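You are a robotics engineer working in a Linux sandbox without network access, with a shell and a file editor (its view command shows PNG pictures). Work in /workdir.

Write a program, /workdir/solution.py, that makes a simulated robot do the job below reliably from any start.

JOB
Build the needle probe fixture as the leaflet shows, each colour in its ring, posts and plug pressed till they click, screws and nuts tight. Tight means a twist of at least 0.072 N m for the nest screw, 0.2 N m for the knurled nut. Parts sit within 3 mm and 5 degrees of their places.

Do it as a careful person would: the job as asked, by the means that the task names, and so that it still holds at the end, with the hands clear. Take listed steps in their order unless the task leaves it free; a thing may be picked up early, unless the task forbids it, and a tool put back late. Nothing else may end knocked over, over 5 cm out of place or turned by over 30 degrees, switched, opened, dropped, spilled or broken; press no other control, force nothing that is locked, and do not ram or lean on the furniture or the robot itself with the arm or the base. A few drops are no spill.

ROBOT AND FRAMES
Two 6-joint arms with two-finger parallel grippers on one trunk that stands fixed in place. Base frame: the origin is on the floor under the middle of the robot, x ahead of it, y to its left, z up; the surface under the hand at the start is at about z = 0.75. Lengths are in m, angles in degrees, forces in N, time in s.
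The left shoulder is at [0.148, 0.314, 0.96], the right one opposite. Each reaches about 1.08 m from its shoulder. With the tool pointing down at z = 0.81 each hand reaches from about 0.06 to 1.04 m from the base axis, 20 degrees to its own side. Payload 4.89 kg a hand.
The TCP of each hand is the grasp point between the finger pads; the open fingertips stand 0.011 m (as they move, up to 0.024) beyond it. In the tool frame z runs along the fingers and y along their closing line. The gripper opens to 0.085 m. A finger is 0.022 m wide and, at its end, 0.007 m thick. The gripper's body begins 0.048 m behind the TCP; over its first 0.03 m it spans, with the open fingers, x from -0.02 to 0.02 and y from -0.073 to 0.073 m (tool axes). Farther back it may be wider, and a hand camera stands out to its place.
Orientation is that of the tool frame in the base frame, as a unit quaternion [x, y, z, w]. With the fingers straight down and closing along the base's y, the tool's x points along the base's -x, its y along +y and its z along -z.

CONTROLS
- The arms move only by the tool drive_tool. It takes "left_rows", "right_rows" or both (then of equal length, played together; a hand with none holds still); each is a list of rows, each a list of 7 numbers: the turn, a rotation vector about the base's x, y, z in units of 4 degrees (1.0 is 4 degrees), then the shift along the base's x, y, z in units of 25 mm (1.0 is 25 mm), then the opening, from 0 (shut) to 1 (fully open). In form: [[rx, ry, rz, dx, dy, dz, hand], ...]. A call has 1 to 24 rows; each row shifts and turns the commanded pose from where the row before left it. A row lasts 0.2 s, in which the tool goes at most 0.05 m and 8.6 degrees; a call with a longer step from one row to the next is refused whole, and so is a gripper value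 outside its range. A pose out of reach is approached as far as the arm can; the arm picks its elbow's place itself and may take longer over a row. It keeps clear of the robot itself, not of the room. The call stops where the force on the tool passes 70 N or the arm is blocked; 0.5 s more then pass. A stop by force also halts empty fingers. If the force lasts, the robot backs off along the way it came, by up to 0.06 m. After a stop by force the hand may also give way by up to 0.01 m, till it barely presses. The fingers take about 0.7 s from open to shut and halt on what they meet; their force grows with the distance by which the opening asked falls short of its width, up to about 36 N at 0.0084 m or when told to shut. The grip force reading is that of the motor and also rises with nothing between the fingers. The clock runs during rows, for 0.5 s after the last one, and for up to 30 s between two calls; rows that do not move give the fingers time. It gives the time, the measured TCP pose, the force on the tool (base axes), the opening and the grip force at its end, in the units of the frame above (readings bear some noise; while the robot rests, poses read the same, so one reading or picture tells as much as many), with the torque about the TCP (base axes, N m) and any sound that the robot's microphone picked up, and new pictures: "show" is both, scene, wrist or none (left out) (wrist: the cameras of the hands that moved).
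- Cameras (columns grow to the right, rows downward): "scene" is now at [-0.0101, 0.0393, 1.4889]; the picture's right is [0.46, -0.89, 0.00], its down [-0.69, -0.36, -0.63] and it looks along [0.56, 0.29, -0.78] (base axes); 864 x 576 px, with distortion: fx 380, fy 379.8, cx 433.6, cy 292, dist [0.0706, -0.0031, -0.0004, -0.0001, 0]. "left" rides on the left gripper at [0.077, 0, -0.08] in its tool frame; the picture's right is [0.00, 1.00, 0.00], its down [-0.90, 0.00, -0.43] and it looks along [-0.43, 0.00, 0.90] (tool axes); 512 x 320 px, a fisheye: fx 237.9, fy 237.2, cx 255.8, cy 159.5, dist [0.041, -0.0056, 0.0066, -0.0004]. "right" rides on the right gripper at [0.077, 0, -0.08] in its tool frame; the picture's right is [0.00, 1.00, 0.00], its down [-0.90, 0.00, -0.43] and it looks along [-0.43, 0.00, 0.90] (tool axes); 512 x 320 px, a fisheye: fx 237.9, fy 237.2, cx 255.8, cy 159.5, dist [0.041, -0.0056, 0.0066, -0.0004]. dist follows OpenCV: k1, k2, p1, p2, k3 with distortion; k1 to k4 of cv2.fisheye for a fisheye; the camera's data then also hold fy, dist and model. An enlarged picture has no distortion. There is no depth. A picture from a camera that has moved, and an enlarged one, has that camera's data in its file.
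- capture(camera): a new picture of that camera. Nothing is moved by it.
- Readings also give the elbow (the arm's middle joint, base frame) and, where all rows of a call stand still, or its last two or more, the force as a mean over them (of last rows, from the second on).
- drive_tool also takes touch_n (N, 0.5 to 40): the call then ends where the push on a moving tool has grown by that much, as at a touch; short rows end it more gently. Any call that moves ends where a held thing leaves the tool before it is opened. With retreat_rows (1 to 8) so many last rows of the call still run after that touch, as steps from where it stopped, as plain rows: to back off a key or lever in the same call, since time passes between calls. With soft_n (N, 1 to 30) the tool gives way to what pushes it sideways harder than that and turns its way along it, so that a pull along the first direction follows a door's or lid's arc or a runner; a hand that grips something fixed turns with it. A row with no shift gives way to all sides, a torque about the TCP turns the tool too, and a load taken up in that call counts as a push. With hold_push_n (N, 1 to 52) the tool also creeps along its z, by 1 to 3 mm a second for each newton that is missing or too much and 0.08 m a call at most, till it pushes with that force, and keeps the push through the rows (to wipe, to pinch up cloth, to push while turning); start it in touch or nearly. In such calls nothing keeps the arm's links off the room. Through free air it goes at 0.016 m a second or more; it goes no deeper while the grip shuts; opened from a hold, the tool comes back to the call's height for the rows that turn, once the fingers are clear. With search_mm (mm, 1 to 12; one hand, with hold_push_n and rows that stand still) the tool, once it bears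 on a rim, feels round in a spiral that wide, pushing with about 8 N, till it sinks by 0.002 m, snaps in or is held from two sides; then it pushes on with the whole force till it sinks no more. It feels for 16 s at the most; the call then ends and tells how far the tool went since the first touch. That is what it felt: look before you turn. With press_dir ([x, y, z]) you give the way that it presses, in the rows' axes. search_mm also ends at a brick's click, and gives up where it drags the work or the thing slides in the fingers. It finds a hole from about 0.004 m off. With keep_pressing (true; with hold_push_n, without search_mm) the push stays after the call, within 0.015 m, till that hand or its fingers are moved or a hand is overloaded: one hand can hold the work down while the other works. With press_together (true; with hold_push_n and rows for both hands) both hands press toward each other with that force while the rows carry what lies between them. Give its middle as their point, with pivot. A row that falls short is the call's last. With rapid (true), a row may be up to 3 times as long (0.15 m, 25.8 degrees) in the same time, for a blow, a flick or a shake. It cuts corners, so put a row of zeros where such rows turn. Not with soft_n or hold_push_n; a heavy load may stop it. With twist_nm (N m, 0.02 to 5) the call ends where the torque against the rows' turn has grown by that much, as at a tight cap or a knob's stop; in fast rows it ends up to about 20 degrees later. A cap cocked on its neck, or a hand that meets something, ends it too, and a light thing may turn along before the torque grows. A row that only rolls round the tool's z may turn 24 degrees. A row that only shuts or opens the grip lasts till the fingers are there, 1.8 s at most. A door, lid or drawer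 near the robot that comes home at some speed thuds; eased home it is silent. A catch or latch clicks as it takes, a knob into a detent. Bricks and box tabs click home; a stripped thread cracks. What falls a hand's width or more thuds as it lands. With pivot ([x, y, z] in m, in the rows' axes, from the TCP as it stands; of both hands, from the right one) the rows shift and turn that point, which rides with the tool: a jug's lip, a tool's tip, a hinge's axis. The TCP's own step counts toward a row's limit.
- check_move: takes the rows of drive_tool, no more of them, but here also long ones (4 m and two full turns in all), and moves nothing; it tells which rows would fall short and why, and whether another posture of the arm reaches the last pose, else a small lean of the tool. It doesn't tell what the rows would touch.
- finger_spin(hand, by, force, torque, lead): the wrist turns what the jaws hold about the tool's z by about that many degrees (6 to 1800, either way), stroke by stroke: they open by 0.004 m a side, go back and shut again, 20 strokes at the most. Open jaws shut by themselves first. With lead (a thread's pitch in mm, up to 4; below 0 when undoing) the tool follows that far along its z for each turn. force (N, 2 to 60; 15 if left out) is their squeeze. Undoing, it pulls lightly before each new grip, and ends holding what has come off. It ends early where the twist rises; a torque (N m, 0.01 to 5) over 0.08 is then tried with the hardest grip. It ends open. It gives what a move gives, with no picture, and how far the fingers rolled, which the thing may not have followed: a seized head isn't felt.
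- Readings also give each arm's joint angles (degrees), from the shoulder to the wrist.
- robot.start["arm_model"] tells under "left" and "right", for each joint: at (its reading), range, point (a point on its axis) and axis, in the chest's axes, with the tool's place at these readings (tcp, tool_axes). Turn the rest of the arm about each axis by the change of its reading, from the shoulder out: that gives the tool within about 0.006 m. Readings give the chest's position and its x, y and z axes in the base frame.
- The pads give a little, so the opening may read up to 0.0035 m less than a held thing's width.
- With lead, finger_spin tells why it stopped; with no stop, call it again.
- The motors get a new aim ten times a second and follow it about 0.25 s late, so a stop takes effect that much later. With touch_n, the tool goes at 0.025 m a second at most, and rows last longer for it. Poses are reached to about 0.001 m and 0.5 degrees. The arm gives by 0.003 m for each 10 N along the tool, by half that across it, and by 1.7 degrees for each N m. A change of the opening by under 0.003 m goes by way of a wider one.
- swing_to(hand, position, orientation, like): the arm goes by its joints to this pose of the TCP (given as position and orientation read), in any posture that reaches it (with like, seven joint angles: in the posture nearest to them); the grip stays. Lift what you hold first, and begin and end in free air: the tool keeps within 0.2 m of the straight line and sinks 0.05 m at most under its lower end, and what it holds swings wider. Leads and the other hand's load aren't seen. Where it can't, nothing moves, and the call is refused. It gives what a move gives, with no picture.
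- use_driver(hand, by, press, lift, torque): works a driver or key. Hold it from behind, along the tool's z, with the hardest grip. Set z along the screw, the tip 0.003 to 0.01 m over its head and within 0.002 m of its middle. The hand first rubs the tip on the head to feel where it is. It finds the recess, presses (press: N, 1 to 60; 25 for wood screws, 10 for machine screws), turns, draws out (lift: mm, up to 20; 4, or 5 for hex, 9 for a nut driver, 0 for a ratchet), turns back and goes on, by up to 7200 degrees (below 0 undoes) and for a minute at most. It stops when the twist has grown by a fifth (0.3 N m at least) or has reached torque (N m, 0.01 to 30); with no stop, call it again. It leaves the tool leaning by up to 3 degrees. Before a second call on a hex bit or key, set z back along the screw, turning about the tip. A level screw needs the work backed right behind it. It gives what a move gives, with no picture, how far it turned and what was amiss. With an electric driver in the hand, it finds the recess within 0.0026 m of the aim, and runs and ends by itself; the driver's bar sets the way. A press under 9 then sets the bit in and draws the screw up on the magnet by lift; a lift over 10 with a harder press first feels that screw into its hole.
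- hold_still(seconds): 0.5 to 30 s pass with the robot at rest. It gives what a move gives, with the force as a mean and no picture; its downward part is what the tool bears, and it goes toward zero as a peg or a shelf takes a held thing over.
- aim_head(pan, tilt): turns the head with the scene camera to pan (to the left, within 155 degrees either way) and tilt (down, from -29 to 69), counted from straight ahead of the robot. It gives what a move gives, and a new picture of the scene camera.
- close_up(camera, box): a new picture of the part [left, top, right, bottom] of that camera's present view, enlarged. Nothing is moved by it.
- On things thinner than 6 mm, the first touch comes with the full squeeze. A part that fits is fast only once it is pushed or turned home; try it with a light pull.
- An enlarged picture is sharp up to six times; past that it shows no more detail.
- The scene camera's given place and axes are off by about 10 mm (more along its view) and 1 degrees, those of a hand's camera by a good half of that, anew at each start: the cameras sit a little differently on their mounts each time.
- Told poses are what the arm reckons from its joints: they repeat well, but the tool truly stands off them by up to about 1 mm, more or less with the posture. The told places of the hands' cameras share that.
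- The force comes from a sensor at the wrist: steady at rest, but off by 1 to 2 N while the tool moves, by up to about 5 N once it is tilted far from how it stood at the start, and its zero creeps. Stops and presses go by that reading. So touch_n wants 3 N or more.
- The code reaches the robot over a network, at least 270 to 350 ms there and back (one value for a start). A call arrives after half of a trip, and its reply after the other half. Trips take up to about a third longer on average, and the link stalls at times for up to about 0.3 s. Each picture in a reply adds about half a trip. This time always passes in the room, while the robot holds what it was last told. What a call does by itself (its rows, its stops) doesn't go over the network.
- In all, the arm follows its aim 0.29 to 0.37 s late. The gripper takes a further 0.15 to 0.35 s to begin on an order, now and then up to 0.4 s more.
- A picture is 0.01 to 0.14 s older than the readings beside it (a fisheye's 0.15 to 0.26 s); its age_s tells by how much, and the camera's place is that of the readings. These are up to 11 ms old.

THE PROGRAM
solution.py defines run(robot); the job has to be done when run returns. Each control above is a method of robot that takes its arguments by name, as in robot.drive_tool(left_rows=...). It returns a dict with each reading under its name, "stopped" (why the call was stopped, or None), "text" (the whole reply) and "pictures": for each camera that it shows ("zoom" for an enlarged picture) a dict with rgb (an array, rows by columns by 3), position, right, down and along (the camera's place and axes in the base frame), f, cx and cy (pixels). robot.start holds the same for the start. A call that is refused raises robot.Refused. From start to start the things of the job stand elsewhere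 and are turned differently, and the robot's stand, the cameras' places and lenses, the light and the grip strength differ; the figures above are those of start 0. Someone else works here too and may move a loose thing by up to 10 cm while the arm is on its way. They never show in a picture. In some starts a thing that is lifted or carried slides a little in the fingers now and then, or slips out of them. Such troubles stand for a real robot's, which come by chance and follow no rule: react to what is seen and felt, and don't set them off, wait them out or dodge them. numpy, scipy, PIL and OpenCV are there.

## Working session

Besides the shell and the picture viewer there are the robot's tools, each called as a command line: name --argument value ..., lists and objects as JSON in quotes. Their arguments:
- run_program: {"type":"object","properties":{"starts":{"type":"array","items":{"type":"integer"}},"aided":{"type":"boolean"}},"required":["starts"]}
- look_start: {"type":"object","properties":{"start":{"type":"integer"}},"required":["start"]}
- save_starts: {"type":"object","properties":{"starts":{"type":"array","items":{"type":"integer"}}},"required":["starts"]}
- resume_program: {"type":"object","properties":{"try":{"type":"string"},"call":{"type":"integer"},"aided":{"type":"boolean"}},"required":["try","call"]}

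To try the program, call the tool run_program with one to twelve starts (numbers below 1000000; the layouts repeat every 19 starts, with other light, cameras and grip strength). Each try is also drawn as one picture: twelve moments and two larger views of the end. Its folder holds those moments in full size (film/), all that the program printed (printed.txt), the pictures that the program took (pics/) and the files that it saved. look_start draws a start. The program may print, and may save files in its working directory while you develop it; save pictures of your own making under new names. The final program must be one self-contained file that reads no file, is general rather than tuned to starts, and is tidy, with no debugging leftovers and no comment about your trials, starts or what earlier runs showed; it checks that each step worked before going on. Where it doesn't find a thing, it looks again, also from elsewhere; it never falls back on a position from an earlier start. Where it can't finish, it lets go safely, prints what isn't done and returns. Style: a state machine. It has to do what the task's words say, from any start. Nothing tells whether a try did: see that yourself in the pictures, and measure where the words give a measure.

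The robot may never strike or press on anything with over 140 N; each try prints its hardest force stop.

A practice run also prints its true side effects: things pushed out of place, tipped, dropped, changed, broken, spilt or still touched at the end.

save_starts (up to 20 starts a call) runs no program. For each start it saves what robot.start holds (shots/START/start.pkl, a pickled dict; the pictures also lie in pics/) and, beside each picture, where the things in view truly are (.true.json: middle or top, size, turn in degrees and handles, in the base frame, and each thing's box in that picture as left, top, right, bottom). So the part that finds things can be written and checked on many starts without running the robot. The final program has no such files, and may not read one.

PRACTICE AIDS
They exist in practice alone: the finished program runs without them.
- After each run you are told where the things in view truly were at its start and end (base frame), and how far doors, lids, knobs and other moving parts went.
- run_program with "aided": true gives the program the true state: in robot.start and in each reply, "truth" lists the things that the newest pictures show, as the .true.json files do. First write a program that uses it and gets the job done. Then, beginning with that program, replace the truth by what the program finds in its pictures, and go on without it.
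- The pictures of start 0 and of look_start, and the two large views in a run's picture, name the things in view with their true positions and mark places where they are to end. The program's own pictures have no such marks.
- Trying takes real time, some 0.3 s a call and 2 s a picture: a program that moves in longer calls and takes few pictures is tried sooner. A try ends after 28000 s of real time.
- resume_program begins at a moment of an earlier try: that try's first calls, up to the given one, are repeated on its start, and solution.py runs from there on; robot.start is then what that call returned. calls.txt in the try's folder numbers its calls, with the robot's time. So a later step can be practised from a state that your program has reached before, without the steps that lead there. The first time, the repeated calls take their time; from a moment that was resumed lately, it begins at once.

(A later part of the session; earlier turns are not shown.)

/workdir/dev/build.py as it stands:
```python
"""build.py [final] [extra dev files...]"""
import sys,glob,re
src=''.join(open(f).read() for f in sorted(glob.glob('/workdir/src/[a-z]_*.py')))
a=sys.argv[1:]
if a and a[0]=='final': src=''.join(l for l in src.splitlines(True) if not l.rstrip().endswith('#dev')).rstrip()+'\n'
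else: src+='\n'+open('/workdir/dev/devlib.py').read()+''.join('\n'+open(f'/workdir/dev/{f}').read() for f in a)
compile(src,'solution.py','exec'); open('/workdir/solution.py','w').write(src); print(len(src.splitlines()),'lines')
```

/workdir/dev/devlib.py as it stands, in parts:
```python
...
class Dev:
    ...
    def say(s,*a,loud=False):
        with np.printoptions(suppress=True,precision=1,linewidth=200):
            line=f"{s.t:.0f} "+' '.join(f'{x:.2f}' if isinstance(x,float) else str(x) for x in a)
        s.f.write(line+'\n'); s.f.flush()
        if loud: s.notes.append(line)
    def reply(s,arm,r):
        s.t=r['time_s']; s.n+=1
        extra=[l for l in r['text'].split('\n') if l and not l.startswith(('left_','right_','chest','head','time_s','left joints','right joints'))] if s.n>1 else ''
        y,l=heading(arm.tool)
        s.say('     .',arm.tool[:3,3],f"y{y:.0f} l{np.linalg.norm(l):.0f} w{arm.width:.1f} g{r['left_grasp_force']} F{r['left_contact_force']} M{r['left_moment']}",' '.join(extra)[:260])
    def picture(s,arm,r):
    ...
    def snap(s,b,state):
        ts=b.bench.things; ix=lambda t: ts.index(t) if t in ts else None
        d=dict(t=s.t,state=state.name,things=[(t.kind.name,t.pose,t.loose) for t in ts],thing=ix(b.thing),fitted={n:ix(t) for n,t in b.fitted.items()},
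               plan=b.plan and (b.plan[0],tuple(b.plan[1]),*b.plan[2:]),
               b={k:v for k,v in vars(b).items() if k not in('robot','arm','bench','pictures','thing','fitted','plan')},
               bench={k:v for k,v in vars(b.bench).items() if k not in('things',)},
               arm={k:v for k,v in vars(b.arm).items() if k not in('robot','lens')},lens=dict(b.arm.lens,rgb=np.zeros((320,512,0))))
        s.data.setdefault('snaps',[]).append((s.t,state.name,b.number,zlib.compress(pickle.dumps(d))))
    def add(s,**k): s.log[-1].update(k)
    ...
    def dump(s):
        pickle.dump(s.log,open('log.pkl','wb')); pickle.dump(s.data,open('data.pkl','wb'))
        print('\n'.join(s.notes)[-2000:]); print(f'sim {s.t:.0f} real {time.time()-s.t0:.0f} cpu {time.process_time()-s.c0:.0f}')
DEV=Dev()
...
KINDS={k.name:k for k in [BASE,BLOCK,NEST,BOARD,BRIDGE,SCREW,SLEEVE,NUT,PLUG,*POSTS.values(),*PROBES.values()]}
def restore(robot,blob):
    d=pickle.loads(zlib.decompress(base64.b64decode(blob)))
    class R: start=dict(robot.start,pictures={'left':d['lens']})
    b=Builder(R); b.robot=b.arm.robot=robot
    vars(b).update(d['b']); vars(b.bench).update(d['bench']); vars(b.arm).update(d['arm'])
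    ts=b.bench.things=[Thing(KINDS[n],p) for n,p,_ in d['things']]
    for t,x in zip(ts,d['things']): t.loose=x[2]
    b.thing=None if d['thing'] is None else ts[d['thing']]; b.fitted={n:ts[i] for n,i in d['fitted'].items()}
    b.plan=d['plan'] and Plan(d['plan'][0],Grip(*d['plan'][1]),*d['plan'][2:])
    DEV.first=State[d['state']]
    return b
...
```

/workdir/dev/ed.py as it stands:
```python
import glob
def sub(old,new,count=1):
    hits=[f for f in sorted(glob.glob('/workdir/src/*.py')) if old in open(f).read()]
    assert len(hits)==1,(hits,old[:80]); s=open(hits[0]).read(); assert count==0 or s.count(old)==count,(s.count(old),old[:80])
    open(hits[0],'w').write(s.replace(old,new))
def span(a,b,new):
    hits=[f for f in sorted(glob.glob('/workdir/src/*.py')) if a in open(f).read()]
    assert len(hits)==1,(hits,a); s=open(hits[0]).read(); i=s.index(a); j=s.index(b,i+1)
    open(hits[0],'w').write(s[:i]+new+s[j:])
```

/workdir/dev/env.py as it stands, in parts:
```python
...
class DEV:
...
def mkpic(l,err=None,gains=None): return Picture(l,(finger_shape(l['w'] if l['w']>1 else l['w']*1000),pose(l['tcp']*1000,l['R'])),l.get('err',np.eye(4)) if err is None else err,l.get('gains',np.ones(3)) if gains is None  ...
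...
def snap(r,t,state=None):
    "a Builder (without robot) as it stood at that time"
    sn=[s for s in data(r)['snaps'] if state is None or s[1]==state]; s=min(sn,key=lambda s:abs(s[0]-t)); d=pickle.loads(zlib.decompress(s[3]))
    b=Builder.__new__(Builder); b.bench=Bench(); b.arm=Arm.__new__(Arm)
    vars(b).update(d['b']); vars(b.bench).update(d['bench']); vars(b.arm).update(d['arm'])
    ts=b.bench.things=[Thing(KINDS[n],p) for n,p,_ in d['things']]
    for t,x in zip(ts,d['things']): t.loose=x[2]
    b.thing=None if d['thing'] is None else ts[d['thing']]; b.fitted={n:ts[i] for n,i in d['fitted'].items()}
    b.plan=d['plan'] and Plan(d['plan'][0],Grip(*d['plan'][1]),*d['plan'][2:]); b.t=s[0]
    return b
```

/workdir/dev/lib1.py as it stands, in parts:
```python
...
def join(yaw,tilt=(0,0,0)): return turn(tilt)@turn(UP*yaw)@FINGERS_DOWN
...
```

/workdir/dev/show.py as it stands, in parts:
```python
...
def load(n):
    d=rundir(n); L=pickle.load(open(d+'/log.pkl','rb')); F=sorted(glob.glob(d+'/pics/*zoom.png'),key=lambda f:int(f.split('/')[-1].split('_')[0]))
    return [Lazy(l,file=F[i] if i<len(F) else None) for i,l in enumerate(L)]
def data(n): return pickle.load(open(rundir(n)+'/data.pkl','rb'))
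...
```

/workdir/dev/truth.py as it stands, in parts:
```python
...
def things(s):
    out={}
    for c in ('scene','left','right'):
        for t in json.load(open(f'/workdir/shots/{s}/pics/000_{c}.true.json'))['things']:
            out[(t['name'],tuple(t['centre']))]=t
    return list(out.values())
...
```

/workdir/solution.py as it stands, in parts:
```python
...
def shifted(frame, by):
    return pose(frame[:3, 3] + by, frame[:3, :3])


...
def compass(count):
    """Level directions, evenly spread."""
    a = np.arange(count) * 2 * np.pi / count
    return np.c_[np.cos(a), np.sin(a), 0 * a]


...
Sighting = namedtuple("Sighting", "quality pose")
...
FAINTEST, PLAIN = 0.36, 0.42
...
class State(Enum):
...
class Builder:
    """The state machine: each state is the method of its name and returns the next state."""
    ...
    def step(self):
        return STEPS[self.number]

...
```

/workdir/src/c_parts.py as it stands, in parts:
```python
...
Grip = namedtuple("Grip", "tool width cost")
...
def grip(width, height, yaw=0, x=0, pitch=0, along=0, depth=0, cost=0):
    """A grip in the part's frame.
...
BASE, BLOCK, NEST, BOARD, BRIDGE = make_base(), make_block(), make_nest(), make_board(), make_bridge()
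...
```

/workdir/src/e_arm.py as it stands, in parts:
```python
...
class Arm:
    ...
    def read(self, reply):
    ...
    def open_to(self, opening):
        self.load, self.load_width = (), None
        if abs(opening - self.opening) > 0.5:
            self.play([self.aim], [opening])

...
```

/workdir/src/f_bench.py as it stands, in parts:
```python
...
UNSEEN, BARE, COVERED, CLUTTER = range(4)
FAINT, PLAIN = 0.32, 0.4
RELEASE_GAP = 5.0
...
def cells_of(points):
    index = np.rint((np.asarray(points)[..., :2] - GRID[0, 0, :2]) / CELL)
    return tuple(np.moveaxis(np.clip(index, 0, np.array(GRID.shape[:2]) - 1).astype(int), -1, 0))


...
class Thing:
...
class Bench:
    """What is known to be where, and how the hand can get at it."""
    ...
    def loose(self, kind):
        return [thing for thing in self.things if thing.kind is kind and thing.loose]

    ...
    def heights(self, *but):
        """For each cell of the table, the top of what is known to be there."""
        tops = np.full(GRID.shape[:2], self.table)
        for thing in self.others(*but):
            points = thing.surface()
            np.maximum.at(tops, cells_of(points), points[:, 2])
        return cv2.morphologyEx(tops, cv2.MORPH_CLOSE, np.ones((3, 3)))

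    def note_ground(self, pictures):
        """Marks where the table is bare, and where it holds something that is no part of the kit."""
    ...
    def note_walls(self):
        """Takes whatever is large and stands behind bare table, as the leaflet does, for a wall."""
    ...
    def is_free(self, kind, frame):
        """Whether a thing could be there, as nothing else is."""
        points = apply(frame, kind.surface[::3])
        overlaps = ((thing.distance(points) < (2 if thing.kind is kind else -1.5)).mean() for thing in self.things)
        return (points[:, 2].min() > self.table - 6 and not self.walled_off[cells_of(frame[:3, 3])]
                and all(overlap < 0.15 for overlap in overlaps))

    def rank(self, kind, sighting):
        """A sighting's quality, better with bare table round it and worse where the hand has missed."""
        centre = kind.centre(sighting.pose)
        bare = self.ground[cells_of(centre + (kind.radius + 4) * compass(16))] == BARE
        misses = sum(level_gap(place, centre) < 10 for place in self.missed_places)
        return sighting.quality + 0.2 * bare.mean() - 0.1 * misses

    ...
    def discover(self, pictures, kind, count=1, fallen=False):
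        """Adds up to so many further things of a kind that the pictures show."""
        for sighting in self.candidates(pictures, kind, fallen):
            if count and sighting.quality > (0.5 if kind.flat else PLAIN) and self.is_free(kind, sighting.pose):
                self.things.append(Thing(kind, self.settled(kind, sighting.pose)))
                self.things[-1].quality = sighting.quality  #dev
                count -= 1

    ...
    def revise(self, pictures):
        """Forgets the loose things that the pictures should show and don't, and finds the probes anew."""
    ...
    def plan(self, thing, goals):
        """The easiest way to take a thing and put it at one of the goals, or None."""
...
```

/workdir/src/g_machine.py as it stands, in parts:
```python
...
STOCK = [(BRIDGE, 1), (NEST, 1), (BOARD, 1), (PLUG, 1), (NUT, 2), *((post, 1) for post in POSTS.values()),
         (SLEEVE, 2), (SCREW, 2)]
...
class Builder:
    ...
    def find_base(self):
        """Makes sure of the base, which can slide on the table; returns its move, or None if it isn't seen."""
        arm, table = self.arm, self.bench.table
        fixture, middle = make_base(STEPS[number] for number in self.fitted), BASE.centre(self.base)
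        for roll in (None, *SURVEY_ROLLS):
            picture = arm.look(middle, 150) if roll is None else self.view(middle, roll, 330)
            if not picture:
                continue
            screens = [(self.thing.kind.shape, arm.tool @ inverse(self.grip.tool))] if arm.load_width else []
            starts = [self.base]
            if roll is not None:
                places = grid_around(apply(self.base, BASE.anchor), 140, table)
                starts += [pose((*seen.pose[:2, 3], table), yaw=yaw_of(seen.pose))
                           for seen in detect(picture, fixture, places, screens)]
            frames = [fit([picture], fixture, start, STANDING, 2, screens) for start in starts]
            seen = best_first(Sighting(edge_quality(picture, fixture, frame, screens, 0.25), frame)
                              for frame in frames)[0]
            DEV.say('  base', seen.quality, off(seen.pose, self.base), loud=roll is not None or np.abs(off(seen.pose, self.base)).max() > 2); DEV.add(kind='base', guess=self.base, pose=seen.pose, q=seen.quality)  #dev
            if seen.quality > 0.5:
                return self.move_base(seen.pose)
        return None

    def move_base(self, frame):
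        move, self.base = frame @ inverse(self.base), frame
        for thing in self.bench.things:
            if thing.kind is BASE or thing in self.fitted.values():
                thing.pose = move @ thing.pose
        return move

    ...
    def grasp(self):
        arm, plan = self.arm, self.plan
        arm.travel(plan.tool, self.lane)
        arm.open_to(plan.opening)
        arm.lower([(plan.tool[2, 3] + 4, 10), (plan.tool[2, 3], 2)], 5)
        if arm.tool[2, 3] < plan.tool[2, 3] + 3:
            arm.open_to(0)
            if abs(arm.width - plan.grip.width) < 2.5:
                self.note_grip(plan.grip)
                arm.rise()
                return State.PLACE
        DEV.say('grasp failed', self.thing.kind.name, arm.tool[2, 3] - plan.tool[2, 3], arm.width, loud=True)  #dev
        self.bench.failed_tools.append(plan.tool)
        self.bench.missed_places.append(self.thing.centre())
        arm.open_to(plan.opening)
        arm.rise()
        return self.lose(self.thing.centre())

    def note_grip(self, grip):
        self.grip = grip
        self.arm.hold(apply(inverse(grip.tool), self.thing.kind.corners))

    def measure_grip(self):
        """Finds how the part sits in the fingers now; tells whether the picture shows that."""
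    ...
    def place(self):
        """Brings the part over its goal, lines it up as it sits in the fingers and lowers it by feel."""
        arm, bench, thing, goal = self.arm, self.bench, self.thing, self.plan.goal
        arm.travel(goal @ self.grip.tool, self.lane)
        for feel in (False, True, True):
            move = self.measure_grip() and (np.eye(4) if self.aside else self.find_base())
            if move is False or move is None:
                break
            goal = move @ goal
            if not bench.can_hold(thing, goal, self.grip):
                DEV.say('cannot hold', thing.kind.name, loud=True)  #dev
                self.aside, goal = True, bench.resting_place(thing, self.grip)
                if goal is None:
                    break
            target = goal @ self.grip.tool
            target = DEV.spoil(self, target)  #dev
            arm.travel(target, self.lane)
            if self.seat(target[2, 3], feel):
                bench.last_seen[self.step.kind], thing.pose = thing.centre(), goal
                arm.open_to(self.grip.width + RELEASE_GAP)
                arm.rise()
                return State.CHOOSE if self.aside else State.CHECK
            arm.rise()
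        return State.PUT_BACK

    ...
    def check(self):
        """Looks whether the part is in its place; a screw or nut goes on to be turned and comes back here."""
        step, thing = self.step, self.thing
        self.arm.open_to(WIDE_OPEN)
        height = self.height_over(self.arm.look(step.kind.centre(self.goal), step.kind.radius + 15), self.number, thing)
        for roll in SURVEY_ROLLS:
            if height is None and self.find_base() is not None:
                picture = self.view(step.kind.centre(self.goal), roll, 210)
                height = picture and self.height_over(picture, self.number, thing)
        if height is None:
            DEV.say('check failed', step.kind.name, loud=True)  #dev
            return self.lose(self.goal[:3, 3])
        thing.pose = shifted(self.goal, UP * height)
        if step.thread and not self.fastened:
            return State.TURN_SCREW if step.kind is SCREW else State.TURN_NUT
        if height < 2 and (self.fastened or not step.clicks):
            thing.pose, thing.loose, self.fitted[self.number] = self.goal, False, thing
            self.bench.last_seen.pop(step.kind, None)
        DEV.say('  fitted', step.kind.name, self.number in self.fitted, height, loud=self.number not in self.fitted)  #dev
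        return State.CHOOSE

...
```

```bash
cd /workdir/dev; cat > e1.py <<'EOF'
from ed import *
sub('''"""Makes sure of the base, which can slide on the table; returns its move, or None if it isn't seen."""''','''"""Makes sure of the base, which can slide on the table; returns the move that it is seen to have made."""''')
sub('''            if seen.quality > 0.5:
                return self.move_base(seen.pose)
        return None
''','''            if seen.quality > 0.6:
                return self.move_base(seen.pose)
        return np.eye(4)
''')
sub('''            move = self.measure_grip() and (np.eye(4) if self.aside else self.find_base())
            if move is False or move is None:
                break
            goal = move @ goal
''','''            if not self.measure_grip():
                break
            if not self.aside:
                goal = self.find_base() @ goal
''')
sub('''            if height is None and self.find_base() is not None:
''','''            if height is None:
                self.find_base()
''')
EOF
python3 e1.py; cat > v2.py <<'EOF'
from env import *
def stock(r):
    L=load(r); D=data(r); P=[mkpic(l,D['err'],D['gains']) for l in L[:8]]
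    b=Bench(); b.table=D['base'][2,3]; b.things.append(Thing(BASE,D['base'])); DEV.quiet=True; out=[]; b.note_ground(P); b.note_walls(); t0=time.time()
    b.revise(P); out.append(' '.join(f'{t.kind.name[0]}{t.quality:.2f}' for t in b.things[1:]))
    cand=b.candidates
    for kind,n in STOCK:
        C=cand(P,kind,False); b.candidates=lambda *a:C; b.discover(P,kind,n); A=b.loose(kind); rv=[s for s in C if b.is_free(kind,s.pose)]
        out.append(f"{kind.name} "+' '.join(f"{a.quality:.2f}" for a in A)+(' MISSING' if len(A)<n else '')+(f" (margin {min(b.rank(kind,Sighting(a.quality,a.pose)) for a in A)-b.rank(kind,rv[0]):.2f} q{rv[0].quality:.2f})" if rv and A else ''))
    print(r,'; '.join(out),f'{time.time()-t0:.0f}s',flush=True)
    return b,P
def gmap(b):
    im=np.array([[0,0,0],[200,180,140],[120,120,160],[200,60,60]],np.uint8)[b.ground]; im[b.heights()>b.table+.1]=(60,160,255); im[cells_of(b.walls)]=(0,255,0); return im[::-1,::-1]
if __name__=='__main__':
    for r in sys.argv[1:]: stock(r)
EOF
(python3 v2.py 11_1 11_2 11_5 11_6 11_8 11_13 > /tmp/o1 2>&1 &  python3 v2.py 11_14 12_0 18_3 18_7 18_11 18_18 > /tmp/o2 2>&1; wait); cat /tmp/o1 /tmp/o2
```

```text
11_1 p0.76 g0.66 b0.41 y0.77 y0.73 r0.68 r0.71 g0.68 w0.75; bridge 0.88; nest 0.90 (margin 0.53 q0.36); board 0.76; plug 0.74; nut 0.84 0.80 (margin 0.64 q0.32); red post 0.73; black post 0.85 (margin 0.48 q0.43); sleeve 0.88 0.79 (margin 0.53 q0.34); screw 0.60 0.59 (margin 0.17 q0.43) 36s
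11_2 p0.67 g0.61 b0.34 y0.77 y0.73 r0.68 r0.66 g0.57 w0.75; bridge 0.80; nest 0.86 (margin 0.51 q0.35); board 0.76; plug 0.71; nut 0.76 0.70; red post 0.77; black post 0.75 (margin 0.39 q0.43); sleeve 0.86 0.82; screw 0.61 0.58 (margin 0.27 q0.41) 31s
11_5 p0.75 g0.64 b0.41 y0.77 y0.74 r0.66 r0.69 g0.67 w0.77; bridge 0.83; nest 0.90; board 0.80; plug 0.70; nut 0.78 0.75; red post 0.81; black post 0.78 (margin 0.44 q0.39); sleeve 0.77 0.73; screw 0.59 0.58 (margin 0.24 q0.42) 31s
11_6 p0.77 g0.73 b0.43 y0.77 y0.75 r0.68 r0.73 g0.72 w0.77; bridge 0.88; nest  MISSING; board 0.80; plug 0.74; nut 0.80 0.67; red post 0.82 (margin 0.51 q0.35); black post 0.82 (margin 0.52 q0.36); sleeve 0.90 0.79; screw 0.58 0.56 (margin 0.19 q0.51) 30s
11_8 p0.76 g0.63 b0.44 y0.76 y0.74 r0.70 r0.68 g0.69 w0.75; bridge 0.87; nest  MISSING; board 0.78; plug 0.75 (margin 0.36 q0.41); nut 0.80 0.74; red post 0.82; black post 0.83 (margin 0.46 q0.41); sleeve 0.89 0.79 (margin 0.54 q0.33); screw 0.60 0.57 (margin 0.26 q0.45) 26s
11_13 p0.73 g0.72 b0.50 y0.72 y0.75 r0.76 r0.70 g0.65 w0.77; bridge 0.86; nest  MISSING; board 0.77; plug 0.68; nut 0.76 0.74 (margin 0.49 q0.35); red post 0.81; black post 0.80 (margin 0.44 q0.41); sleeve 0.81 0.78 (margin 0.49 q0.34); screw 0.61 0.57 (margin 0.19 q0.48) 22s
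11_14 p0.70 g0.66 b0.46 y0.78 y0.75 r0.69 r0.67 g0.68 w0.75; bridge 0.85; nest  MISSING; board 0.78 (margin 0.50 q0.33); plug 0.67; nut 0.78 0.78 (margin 0.63 q0.33); red post 0.83 (margin 0.53 q0.44); black post 0.81 (margin 0.43 q0.45); sleeve 0.78 0.78 (margin 0.44 q0.42); screw 0.58 0.55 (margin 0.19 q0.48) 33s
12_0 p0.74 g0.59 b0.51 y0.63 y0.76 r0.65 r0.70 g0.65 w0.75; bridge 0.89; nest 0.91 (margin 0.57 q0.36); board 0.77; plug 0.65; nut 0.71 0.57 (margin 0.32 q0.34); red post 0.78; black post 0.87 (margin 0.50 q0.44); sleeve 0.81 0.76 (margin 0.40 q0.42); screw 0.58 0.52 (margin 0.10 q0.48) 39s
18_3 p0.75 g0.74 b0.44 y0.74 y0.74 r0.74 r0.71 g0.72 w0.76; bridge 0.80; nest 0.89 (margin 0.55 q0.36); board 0.81; plug 0.69; nut 0.74 0.73; red post 0.83; black post 0.83 (margin 0.44 q0.44); sleeve 0.82 0.78 (margin 0.46 q0.38); screw 0.60 0.55 (margin 0.14 q0.42) 30s
18_7 p0.78 g0.71 b0.46 y0.71 y0.75 r0.73 r0.74 g0.72 w0.75; bridge 0.86; nest 0.89; board 0.78 (margin 0.48 q0.34); plug 0.73; nut 0.70 0.70; red post 0.83; black post 0.80 (margin 0.43 q0.42); sleeve 0.88 0.71 (margin 0.40 q0.36); screw 0.59 0.53 (margin 0.15 q0.50) 31s
18_11 p0.77 g0.65 b0.39 y0.72 y0.75 r0.72 r0.69 g0.71 w0.76; bridge 0.83; nest 0.86 (margin 0.50 q0.40); board 0.76; plug 0.71; nut 0.78 0.74; red post 0.79; black post 0.78 (margin 0.43 q0.40); sleeve 0.77 0.75 (margin 0.40 q0.45); screw 0.61 0.59 (margin 0.13 q0.48) 34s
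18_18 p0.76 g0.74 b0.47 y0.75 y0.77 r0.73 r0.72 g0.73 w0.78; bridge 0.82 (margin 0.21 q0.63); nest 0.90 (margin 0.63 q0.33); board 0.83; plug 0.67; nut 0.84 0.65; red post 0.79; black post 0.77 (margin 0.39 q0.43); sleeve 0.80 0.79 (margin 0.51 q0.34); screw 0.63 0.58 (margin 0.21 q0.47) 23s
```

```bash
cd /workdir/dev; python3 - <<'EOF'
from ed import *
sub('FAINT, PLAIN = 0.32, 0.4','FAINT, PLAIN = 0.28, 0.4')
EOF
cat > skip.py <<'EOF'
def _skip(self):
    self.thing.loose=False; self.fitted[self.number]=self.thing; self.bench.last_seen.pop(self.step.kind,None)
    return State.CHOOSE
Builder.turn_screw=Builder.turn_nut=_skip
EOF
cat > spoil.py <<'EOF'
def _spoil(b,t,done=set()):
    h=int(b.robot.start['left_position'][0]*1e4)
    if b.aside or b.number in done or (b.number+h)%5: return t
    done.add(b.number); d=2.6*compass(7)[(h+b.number)%7]; DEV.say('spoil',b.step.kind.name,d,loud=True)
    return shifted(t,d)
DEV.spoil=_spoil
EOF
cat > cap.py <<'EOF'
_snap=DEV.snap
def _cap(b,state):
    _snap(b,state)
    if time.time()-DEV.t0>CAP: raise SystemExit('time cap')
DEV.snap=_cap
CAP=1900
EOF
sed -i 's/\[-2000:\]/[-1300:]/' devlib.py
python3 build.py skip.py spoil.py cap.py; python3 -m pyflakes ../solution.py 2>/dev/null | head
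```

```text
1821 lines
```

run_program --starts '[19,57,42,66]' --aided true

```text
start 19: the program ran to its end; ended at 119 s after 36 calls; force stops 0; side effects: nj nest is still touched; picture: runs/019_start19/film.png
truly, at the start (base frame, m): board nest middle [0.639, 0.542, 0.756], turned -82.0 degrees; target board middle [0.82, 0.54, 0.758], turned -95.0 degrees; probe bridge middle [0.45, 0.455, 0.756], turned 24.0 degrees; red needle probe middle [0.587, 0.154, 0.783], turned -81.0 degrees; yellow needle probe middle [0.551, 0.112, 0.783], turned -81.0 degrees; green needle probe middle [0.598, 0.083, 0.783], turned -81.0 degrees; white needle probe middle [0.54, 0.183, 0.783], turned -81.0 degrees; black needle probe middle [0.557, 0.076, 0.783], turned -81.0 degrees; green needle probe middle [0.581, 0.19, 0.783], turned -81.0 degrees; red needle probe middle [0.546, 0.148, 0.783], turned -81.0 degrees; yellow needle probe middle [0.593, 0.119, 0.783], turned -81.0 degrees; spacer sleeve middle [0.569, 0.269, 0.765], turned 104.0 degrees; spacer sleeve middle [0.458, 0.565, 0.765], turned 163.0 degrees; nest screw middle [0.668, 0.056, 0.758], turned 69.0 degrees; knurled nut middle [0.489, 0.279, 0.757], turned 3.0 degrees; knurled nut middle [0.783, 0.0, 0.757], turned 26.0 degrees
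truly, at the end (base frame, m): board nest middle [0.639, 0.542, 0.848], turned -82.0 degrees; target board middle [0.82, 0.54, 0.758], turned -95.0 degrees; probe bridge middle [0.45, 0.455, 0.756], turned 24.0 degrees; red needle probe middle [0.587, 0.154, 0.783], turned -81.0 degrees; yellow needle probe middle [0.551, 0.112, 0.783], turned -81.0 degrees; green needle probe middle [0.598, 0.083, 0.783], turned -81.0 degrees; white needle probe middle [0.54, 0.183, 0.783], turned -81.0 degrees; black needle probe middle [0.557, 0.076, 0.783], turned -81.0 degrees; green needle probe middle [0.581, 0.19, 0.783], turned -81.0 degrees; red needle probe middle [0.546, 0.148, 0.783], turned -81.0 degrees; yellow needle probe middle [0.593, 0.119, 0.783], turned -81.0 degrees; spacer sleeve middle [0.569, 0.269, 0.765], turned 104.0 degrees; spacer sleeve middle [0.458, 0.565, 0.765], turned 163.0 degrees; nest screw middle [0.668, 0.056, 0.758], turned 69.0 degrees; knurled nut middle [0.489, 0.279, 0.757], turned 3.0 degrees; knurled nut middle [0.783, 0.0, 0.757], turned 26.0 degrees
72 cal [ -1.6   1.5 -12.9   0.1  -0.4   0.1] [680.2 349.9 749.5] -90.10 0.08
72 stock 22
119 nt call last):
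  File "solution.py", line 1800, in run
    try: _run(robot)
         ~~~~^^^^^^^
  File "solution.py", line 1748, in run
    builder.build()
    ~~~~~~~~~~~~~^^
  File "solution.py", line 1320, in build
    DEV.tag = f"{state.name} {self.step.kind.name}"; DEV.say(state.name, self.number, self.step.kind.name); DEV.snap(self, state)  #dev
                                                                                                            ~~~~~~~~^^^^^^^^^^^^^
  File "solution.py", line 1818, in _cap
    _snap(b,state)
    ~~~~~^^^^^^^^^
  File "solution.py", line 1776, in snap
    s.data.setdefault('snaps',[]).append((s.t,state.name,b.number,zlib.compress(pickle.dumps(d))))
                                                                                ~~~~~~~~~~~~^^^
_pickle.PicklingError: Can't pickle <class '<run_path>.Grip'>: import of module '<run_path>' failed

sim 119 real 186 cpu 48

start 57: the program ran to its end; ended at 122 s after 37 calls; force stops 1, the hardest at 70 N; side effects: none; picture: runs/019_start57/film.png
truly, at the start (base frame, m): board nest middle [0.639, 0.542, 0.756], turned -82.0 degrees; target board middle [0.82, 0.54, 0.758], turned -95.0 degrees; probe bridge middle [0.45, 0.455, 0.756], turned 24.0 degrees; red needle probe middle [0.587, 0.154, 0.783], turned -81.0 degrees; yellow needle probe middle [0.551, 0.112, 0.783], turned -81.0 degrees; green needle probe middle [0.598, 0.083, 0.783], turned -81.0 degrees; white needle probe middle [0.54, 0.183, 0.783], turned -81.0 degrees; black needle probe middle [0.557, 0.076, 0.783], turned -81.0 degrees; green needle probe middle [0.581, 0.19, 0.783], turned -81.0 degrees; red needle probe middle [0.546, 0.148, 0.783], turned -81.0 degrees; yellow needle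 probe middle [0.593, 0.119, 0.783], turned -81.0 degrees; spacer sleeve middle [0.569, 0.269, 0.765], turned 104.0 degrees; spacer sleeve middle [0.458, 0.565, 0.765], turned 163.0 degrees; knurled nut middle [0.489, 0.279, 0.757], turned 3.0 degrees; knurled nut middle [0.783, 0.0, 0.757], turned 26.0 degrees; red binding post middle [0.728, 0.03, 0.765], turned 149.0 degrees
truly, at the end (base frame, m): board nest middle [0.608, 0.581, 0.756], turned -82.0 degrees; target board middle [0.82, 0.54, 0.758], turned -95.0 degrees; probe bridge middle [0.45, 0.455, 0.756], turned 24.0 degrees; red needle probe middle [0.587, 0.154, 0.783], turned -81.0 degrees; yellow needle probe middle [0.551, 0.112, 0.783], turned -81.0 degrees; green needle probe middle [0.598, 0.083, 0.783], turned -81.0 degrees; white needle probe middle [0.54, 0.183, 0.783], turned -81.0 degrees; black needle probe middle [0.557, 0.076, 0.783], turned -81.0 degrees; green needle probe middle [0.581, 0.19, 0.783], turned -81.0 degrees; red needle probe middle [0.546, 0.148, 0.783], turned -81.0 degrees; yellow needle probe middle [0.593, 0.119, 0.783], turned -81.0 degrees; spacer sleeve middle [0.569, 0.269, 0.765], turned 104.0 degrees; spacer sleeve middle [0.458, 0.565, 0.765], turned 163.0 degrees; knurled nut middle [0.489, 0.279, 0.757], turned 3.0 degrees; knurled nut middle [0.783, 0.0, 0.757], turned 26.0 degrees; red binding post middle [0.728, 0.03, 0.765], turned 149.0 degrees
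72 cal [ 5.8  1.6 -9.3 -0.5 -0.1 -0.1] [679.7 349.8 749.6] -90.00 0.11
72 stock 22
118 grasp failed nest 7.54 3.10
122 nt call last):
  File "solution.py", line 1800, in run
    try: _run(robot)
         ~~~~^^^^^^^
  File "solution.py", line 1748, in run
    builder.build()
    ~~~~~~~~~~~~~^^
  File "solution.py", line 1320, in build
    DEV.tag = f"{state.name} {self.step.kind.name}"; DEV.say(state.name, self.number, self.step.kind.name); DEV.snap(self, state)  #dev
                                                                                                            ~~~~~~~~^^^^^^^^^^^^^
  File "solution.py", line 1818, in _cap
    _snap(b,state)
    ~~~~~^^^^^^^^^
  File "solution.py", line 1776, in snap
    s.data.setdefault('snaps',[]).append((s.t,state.name,b.number,zlib.compress(pickle.dumps(d))))
                                                                                ~~~~~~~~~~~~^^^
_pickle.PicklingError: Can't pickle <class '<run_path>.Kind'>: import of module '<run_path>' failed

sim 122 real 192 cpu 49

start 42: the program ran to its end; ended at 119 s after 36 calls; force stops 0; side effects: nj nest is still touched; picture: runs/019_start42/film.png
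truly, at the start (base frame, m): board nest middle [0.559, 0.613, 0.756], turned 157.0 degrees; target board middle [0.645, 0.454, 0.758], turned -98.0 degrees; probe bridge middle [0.855, 0.762, 0.756], turned -73.0 degrees; red needle probe middle [0.731, 0.115, 0.783], turned -80.0 degrees; yellow needle probe middle [0.696, 0.072, 0.783], turned -80.0 degrees; green needle probe middle [0.743, 0.044, 0.783], turned -80.0 degrees; white needle probe middle [0.683, 0.143, 0.783], turned -80.0 degrees; black needle probe middle [0.702, 0.037, 0.783], turned -80.0 degrees; green needle probe middle [0.724, 0.151, 0.783], turned -80.0 degrees; red needle probe middle [0.689, 0.108, 0.783], turned -80.0 degrees; yellow needle probe middle [0.737, 0.08, 0.783], turned -80.0 degrees; spacer sleeve middle [0.884, 0.626, 0.765], turned 37.0 degrees; spacer sleeve middle [0.881, 0.416, 0.765], turned 88.0 degrees; knurled nut middle [0.585, 0.25, 0.757], turned -100.0 degrees; knurled nut middle [0.563, -0.062, 0.757], turned 1.0 degrees; red binding post middle [0.794, -0.056, 0.765], turned 98.0 degrees
truly, at the end (base frame, m): board nest middle [0.559, 0.613, 0.849], turned 157.0 degrees; target board middle [0.645, 0.454, 0.758], turned -98.0 degrees; probe bridge middle [0.855, 0.762, 0.756], turned -73.0 degrees; red needle probe middle [0.731, 0.115, 0.783], turned -80.0 degrees; yellow needle probe middle [0.696, 0.072, 0.783], turned -80.0 degrees; green needle probe middle [0.743, 0.044, 0.783], turned -80.0 degrees; white needle probe middle [0.683, 0.143, 0.783], turned -80.0 degrees; black needle probe middle [0.702, 0.037, 0.783], turned -80.0 degrees; green needle probe middle [0.724, 0.151, 0.783], turned -80.0 degrees; red needle probe middle [0.689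, 0.108, 0.783], turned -80.0 degrees; yellow needle probe middle [0.737, 0.08, 0.783], turned -80.0 degrees; spacer sleeve middle [0.884, 0.626, 0.765], turned 37.0 degrees; spacer sleeve middle [0.881, 0.416, 0.765], turned 88.0 degrees; knurled nut middle [0.585, 0.25, 0.757], turned -100.0 degrees; knurled nut middle [0.563, -0.062, 0.757], turned 1.0 degrees; red binding post middle [0.794, -0.056, 0.765], turned 98.0 degrees
71 cal [-3.9  0.7  4.4  0.5  0.3  0.1] [780.7 350.7 750. ] -89.93 0.11
71 stock 22
119 nt call last):
  File "solution.py", line 1800, in run
    try: _run(robot)
         ~~~~^^^^^^^
  File "solution.py", line 1748, in run
    builder.build()
    ~~~~~~~~~~~~~^^
  File "solution.py", line 1320, in build
    DEV.tag = f"{state.name} {self.step.kind.name}"; DEV.say(state.name, self.number, self.step.kind.name); DEV.snap(self, state)  #dev
                                                                                                            ~~~~~~~~^^^^^^^^^^^^^
  File "solution.py", line 1818, in _cap
    _snap(b,state)
    ~~~~~^^^^^^^^^
  File "solution.py", line 1776, in snap
    s.data.setdefault('snaps',[]).append((s.t,state.name,b.number,zlib.compress(pickle.dumps(d))))
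                                                                                ~~~~~~~~~~~~^^^
_pickle.PicklingError: Can't pickle <class '<run_path>.Grip'>: import of module '<run_path>' failed

sim 119 real 181 cpu 44

start 66: the program ran to its end; ended at 120 s after 36 calls; force stops 0; side effects: nj nest is still touched; picture: runs/019_start66/film.png
truly, at the start (base frame, m): board nest middle [0.579, 0.605, 0.756], turned 36.0 degrees; target board middle [0.528, 0.689, 0.758], turned 153.0 degrees; probe bridge middle [0.822, 0.586, 0.763], turned 98.0 degrees; red needle probe middle [0.72, 0.165, 0.783], turned -90.0 degrees; yellow needle probe middle [0.678, 0.129, 0.783], turned -90.0 degrees; green needle probe middle [0.719, 0.093, 0.783], turned -90.0 degrees; white needle probe middle [0.678, 0.201, 0.783], turned -90.0 degrees; black needle probe middle [0.677, 0.093, 0.783], turned -90.0 degrees; green needle probe middle [0.72, 0.201, 0.783], turned -90.0 degrees; red needle probe middle [0.678, 0.165, 0.783], turned -90.0 degrees; yellow needle probe middle [0.72, 0.129, 0.783], turned -90.0 degrees; spacer sleeve middle [0.861, 0.437, 0.765], turned 31.0 degrees; spacer sleeve middle [0.594, 0.433, 0.765], turned 148.0 degrees; knurled nut middle [0.566, 0.122, 0.757], turned -75.0 degrees; knurled nut middle [0.852, 0.012, 0.757], turned -160.0 degrees; red binding post middle [0.66, 0.004, 0.765], turned -133.0 degrees
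truly, at the end (base frame, m): board nest middle [0.579, 0.605, 0.848], turned 36.0 degrees; target board middle [0.528, 0.689, 0.758], turned 153.0 degrees; probe bridge middle [0.822, 0.586, 0.763], turned 98.0 degrees; red needle probe middle [0.72, 0.165, 0.783], turned -90.0 degrees; yellow needle probe middle [0.678, 0.129, 0.783], turned -90.0 degrees; green needle probe middle [0.719, 0.093, 0.783], turned -90.0 degrees; white needle probe middle [0.678, 0.201, 0.783], turned -90.0 degrees; black needle probe middle [0.677, 0.093, 0.783], turned -90.0 degrees; green needle probe middle [0.72, 0.201, 0.783], turned -90.0 degrees; red needle probe middle [0.678, 0.165, 0.783], turned -90.0 degrees; yellow needle probe middle [0.72, 0.129, 0.783], turned -90.0 degrees; spacer sleeve middle [0.861, 0.437, 0.765], turned 31.0 degrees; spacer sleeve middle [0.594, 0.433, 0.765], turned 148.0 degrees; knurled nut middle [0.566, 0.122, 0.757], turned -75.0 degrees; knurled nut middle [0.852, 0.012, 0.757], turned -160.0 degrees; red binding post middle [0.66, 0.004, 0.765], turned -133.0 degrees
73 cal [-2.4  7.  -3.1 -0.2 -0.4  0.1] [729.7 350.3 749.7] -89.85 0.15
73 stock 22
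120 nt call last):
  File "solution.py", line 1800, in run
    try: _run(robot)
         ~~~~^^^^^^^
  File "solution.py", line 1748, in run
    builder.build()
    ~~~~~~~~~~~~~^^
  File "solution.py", line 1320, in build
    DEV.tag = f"{state.name} {self.step.kind.name}"; DEV.say(state.name, self.number, self.step.kind.name); DEV.snap(self, state)  #dev
                                                                                                            ~~~~~~~~^^^^^^^^^^^^^
  File "solution.py", line 1818, in _cap
    _snap(b,state)
    ~~~~~^^^^^^^^^
  File "solution.py", line 1776, in snap
    s.data.setdefault('snaps',[]).append((s.t,state.name,b.number,zlib.compress(pickle.dumps(d))))
                                                                                ~~~~~~~~~~~~^^^
_pickle.PicklingError: Can't pickle <class '<run_path>.Grip'>: import of module '<run_path>' failed

sim 120 real 193 cpu 55
```

```bash
cd /workdir/dev; awk '/APPROACH 0/{g=1} g' ../runs/019_start57/trace.txt | cut -c1-330 | head -16; cat ../runs/009_start57/printed.txt | cut -c1-200 | grep -n -i -B3 -A10 'bridge' | head -60
```

```text
72 APPROACH 0 nest
72   plan 4.96 aside False tool [637.9 541.5 774.6] -81.83 [-0.2 -0.7  0. ] goal -90.00 [ 0. -0.  0.]
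105      . [636.9 541.7 866.1] y-81 l1 w85.3 g0.0 F[0.4, -0.7, -0.3] M[0.07, 0.06, 0.01] 
105    pic 12 APPROACH nest
105   seen 0.89 [ 0.1  0.  -0.4  0.   1.2  0. ]
105 GRASP 0 nest
109      . [634.5 573.2 866.2] y-82 l1 w85.3 g0.0 F[0.3, -0.3, -0.6] M[0.04, 0.04, 0.02] 
111      . [634.4 573.1 866.2] y-82 l1 w72.0 g0.0 F[-0.3, -0.4, -0.6] M[0.03, -0.04, 0.01] 
116      . [634.5 573.1 774.2] y-82 l1 w72.0 g0.1 F[0.1, 0.2, 0.0] M[-0.05, 0.03, 0.01] 
118      . [636.3 574.2 781.8] y-82 l1 w3.1 g37.5 F[-0.2, 0.2, -0.7] M[-0.06, 0.01, -0.01] stops so far: 1, the hardest at 70 N stopped in row 1 (left hand): the force on the tool passed its limit at 70 N (the readings are from after the stop); the commanded pose is now the measured one
118 grasp failed nest 7.54 3.10
120      . [635.8 573.9 781.8] y-82 l1 w72.0 g0.1 F[-0.6, -0.2, -1.4] M[0.01, -0.08, 0.01] stops so far: 1, the hardest at 70 N
122      . [636.  574.1 866.4] y-82 l1 w72.0 g0.3 F[0.0, -0.2, -0.5] M[0.0, 0.0, 0.01] stops so far: 1, the hardest at 70 N
122 CHOOSE 0 nest
122 nt call last):
  File "solution.py", line 1800, in run
57-92.4 still [679.7 434.9 805.3] e[ 0.1 -0.   1.1] w26.5 g0.0 F[-0.5  0.4 -0.5] M[-0.08 -0.06  0.02]  
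58-93.9 go [679.8 435.  900.1] e[0.2 0.1 0.1] w26.5 g0.2 F[-0.2  0.8 -0.8] M[-0.13 -0.02 -0.01]  
59-   pic 7 sleeve cam-cmd [ 0.47  0.01 -0.08] [ 0.15 -0.06 -0.04] [([0.681, 0.265, 0.778], 102.0, 0, [0.763, 0.793]), ([0.68, 0.435, 0.778], 163.0, 0, [0.763, 0.793])]
60:== bridge 84
61-96.8 go [449.7 454.7 899.2] e[-0.4 -0.  -0.8] w70.5 g0.0 F[-0.1 -0.7 -0.7] M[ 0.08 -0.02  0.  ]  
62-98.4 go [449.6 455.1 787.2] e[-0.5  0.4  0.4] w70.5 g0.0 F[-0.3  0.2 -0.4] M[-0.04 -0.03  0.01]  
63-100.0 go [449.5 455.2 772.4] e[-0.6  0.5  0.6] w70.5 g0.2 F[-1.   0.   1.5] M[-0.06 -0.09  0.  ]  
64-102.0 still [452.3 454.4 779.7] e[ 2.2 -0.3  7.9] w0.0 g34.6 F[ 2.3 -3.1 21. ] M[-0.29 -0.06  0.01]  
65-103.7 go [449.7 454.7 899.3] e[-0.4 -0.  -0.7] w0.0 g33.8 F[ 0.1  0.1 -0.6] M[-0.04  0.    0.  ]  
66:   pic 8 bridge cam-cmd [-0.05 -0.13 -0.57] [ 0.04 -0.05 -0.1 ] [([0.486, 0.431, 0.756], 23.0, 0, [0.75, 0.762])]
67-108.2 go [679.8 349.4 899.6] e[ 0.  -0.6 -0.4] w0.0 g33.9 F[ 0.   0.4 -0.8] M[-0.09  0.01  0.01]  
68-110.0 go [679.5 350.4 846.6] e[-0.2  0.4 -0.2] w0.0 g33.7 F[-0.5  0.  -0.3] M[-0.02 -0.06  0.02]  
69-111.2 go [680.1 349.7 846.5] e[ 0.4 -0.2 -0.3] w0.0 g34.0 F[-0.7  0.3 -0.7] M[-0.07 -0.08  0.01]  
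70-113.3 go [679.7 349.5 834.6] e[-0.1 -0.4 -0.2] w0.0 g33.7 F[-0.1  0.  -0.7] M[-0.01 -0.01  0.01]  
71-115.5 go [680.1 349.7 813.5] e[ 0.4 -0.2 -0.3] w0.0 g34.0 F[-0.5 -0.1 -0.4] M[-0.02 -0.07  0.02]  
72-117.4 still [680.1 349.7 813.5] e[ 0.4 -0.2 -0.3] w69.9 g0.1 F[0.  0.  0.1] M[-0.03 -0.01  0.  ]  
73-119.0 go [679.8 349.6 899.3] e[ 0.  -0.3 -0.7] w69.9 g0.0 F[-0.6 -0.4 -1.4] M[ 0.05 -0.1   0.  ]  
74:   pic 9 bridge cam-cmd [ 0.58 -0.72 -0.19] [-0.13 -0.   -0.01] [([0.486, 0.431, 0.756], 23.0, 0, [0.75, 0.762])]
75-== nut 103
76-123.0 go [488.7 279.  899.7] e[ 0.3 -0.6 -0.3] w38.0 g0.1 F[ 0.3  0.4 -0.4] M[-0.07  0.03 -0.01]  
77-124.7 go [488.5 278.5 793.8] e[ 0.1 -1.1 -0.2] w38.0 g0.1 F[0.2 0.1 0.1] M[-0.04  0.03  0.01]  
78-126.2 go [489.1 278.5 779.3] e[ 0.7 -1.1  0.3] w38.0 g0.0 F[-0.3  0.  -0.5] M[-0.02 -0.05  0.03]  
79-128.4 still [488.9 278.3 778.4] e[ 0.5 -1.3 -0.6] w23.9 g41.1 F[-0.1 -0.1  0. ] M[-0.01  0.    0.  ]  
80-130.1 go [488.2 278.6 900.1] e[-0.2 -1.   0.1] w23.9 g41.8 F[ 0.  -0.1 -0.6] M[-0.01 -0.01 -0.02]  
81-   pic 10 nut cam-cmd [ 0.11 -1.11 -0.42] [-0.02 -0.1  -0.08] [([0.488, 0.278, 0.879], 1.0, 0, [0.872, 0.886]), ([0.783, 0.0, 0.757], 26.0, 0, [0.75, 0.764])]
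82-132.7 go [680.4 264.1 899.6] e[ 0.5 -0.9 -0.4] w23.9 g41.8 F[ 0.2  0.2 -1.8] M[-0.06  0.05  0.  ]  
83-134.4 go [680.2 264.3 854.3] e[ 0.3 -0.7  0.3] w23.9 g42.1 F[-0.2  0.2 -0.5] M[-0.05 -0.03  0.01]  
84-135.6 go [679.5 265.2 854. ] e[-0.4  0.2  0. ] w23.9 g42.0 F[-0.4  0.4 -0.9] M[-0.07 -0.07  0.01]  
```

```bash
cd /workdir/dev; python3 - <<'EOF'
from ed import *
sub('''            arm.open_to(0)
            if abs(arm.width - plan.grip.width) < 2.5:
                self.note_grip(plan.grip)
''','''            arm.open_to(plan.grip.width - 6)  # no farther yet: empty fingers reach down as they shut
            if abs(arm.width - plan.grip.width) < 2.5:
                arm.open_to(0)
                self.note_grip(plan.grip)
''')
s=open('devlib.py').read()
s=s.replace("'thing','fitted','plan')},","'thing','fitted','plan','grip')},grip=b.grip and tuple(b.grip),seen={k.name:v for k,v in b.bench.last_seen.items()},").replace("if k not in('things',)}","if k not in('things','last_seen')}")
s=s.replace("    DEV.first=State","    b.grip=d['grip'] and Grip(*d['grip']); b.bench.last_seen={KINDS[k]:v for k,v in d['seen'].items()}\n    DEV.first=State")
s=s.replace("[-900:]","[-500:]").replace("'right joints'))]","'right joints','stops so far'))]").replace("' '.join(extra)[:260])","' '.join(extra).replace('(left hand)','').replace('the force on the tool changed by as much as was asked','TOUCH').replace('the commanded pose','cmd')[:300])")
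open('devlib.py','w').write(s)
s=open('env.py').read()
s=s.replace("; b.t=s[0]\n","; b.t=s[0]\n    b.grip=d.get('grip') and Grip(*d['grip']); b.bench.last_seen={KINDS[k]:v for k,v in d.get('seen',{}).items()}\n")
open('env.py','w').write(s)
EOF
python3 build.py skip.py spoil.py cap.py
```

```text
1823 lines
```

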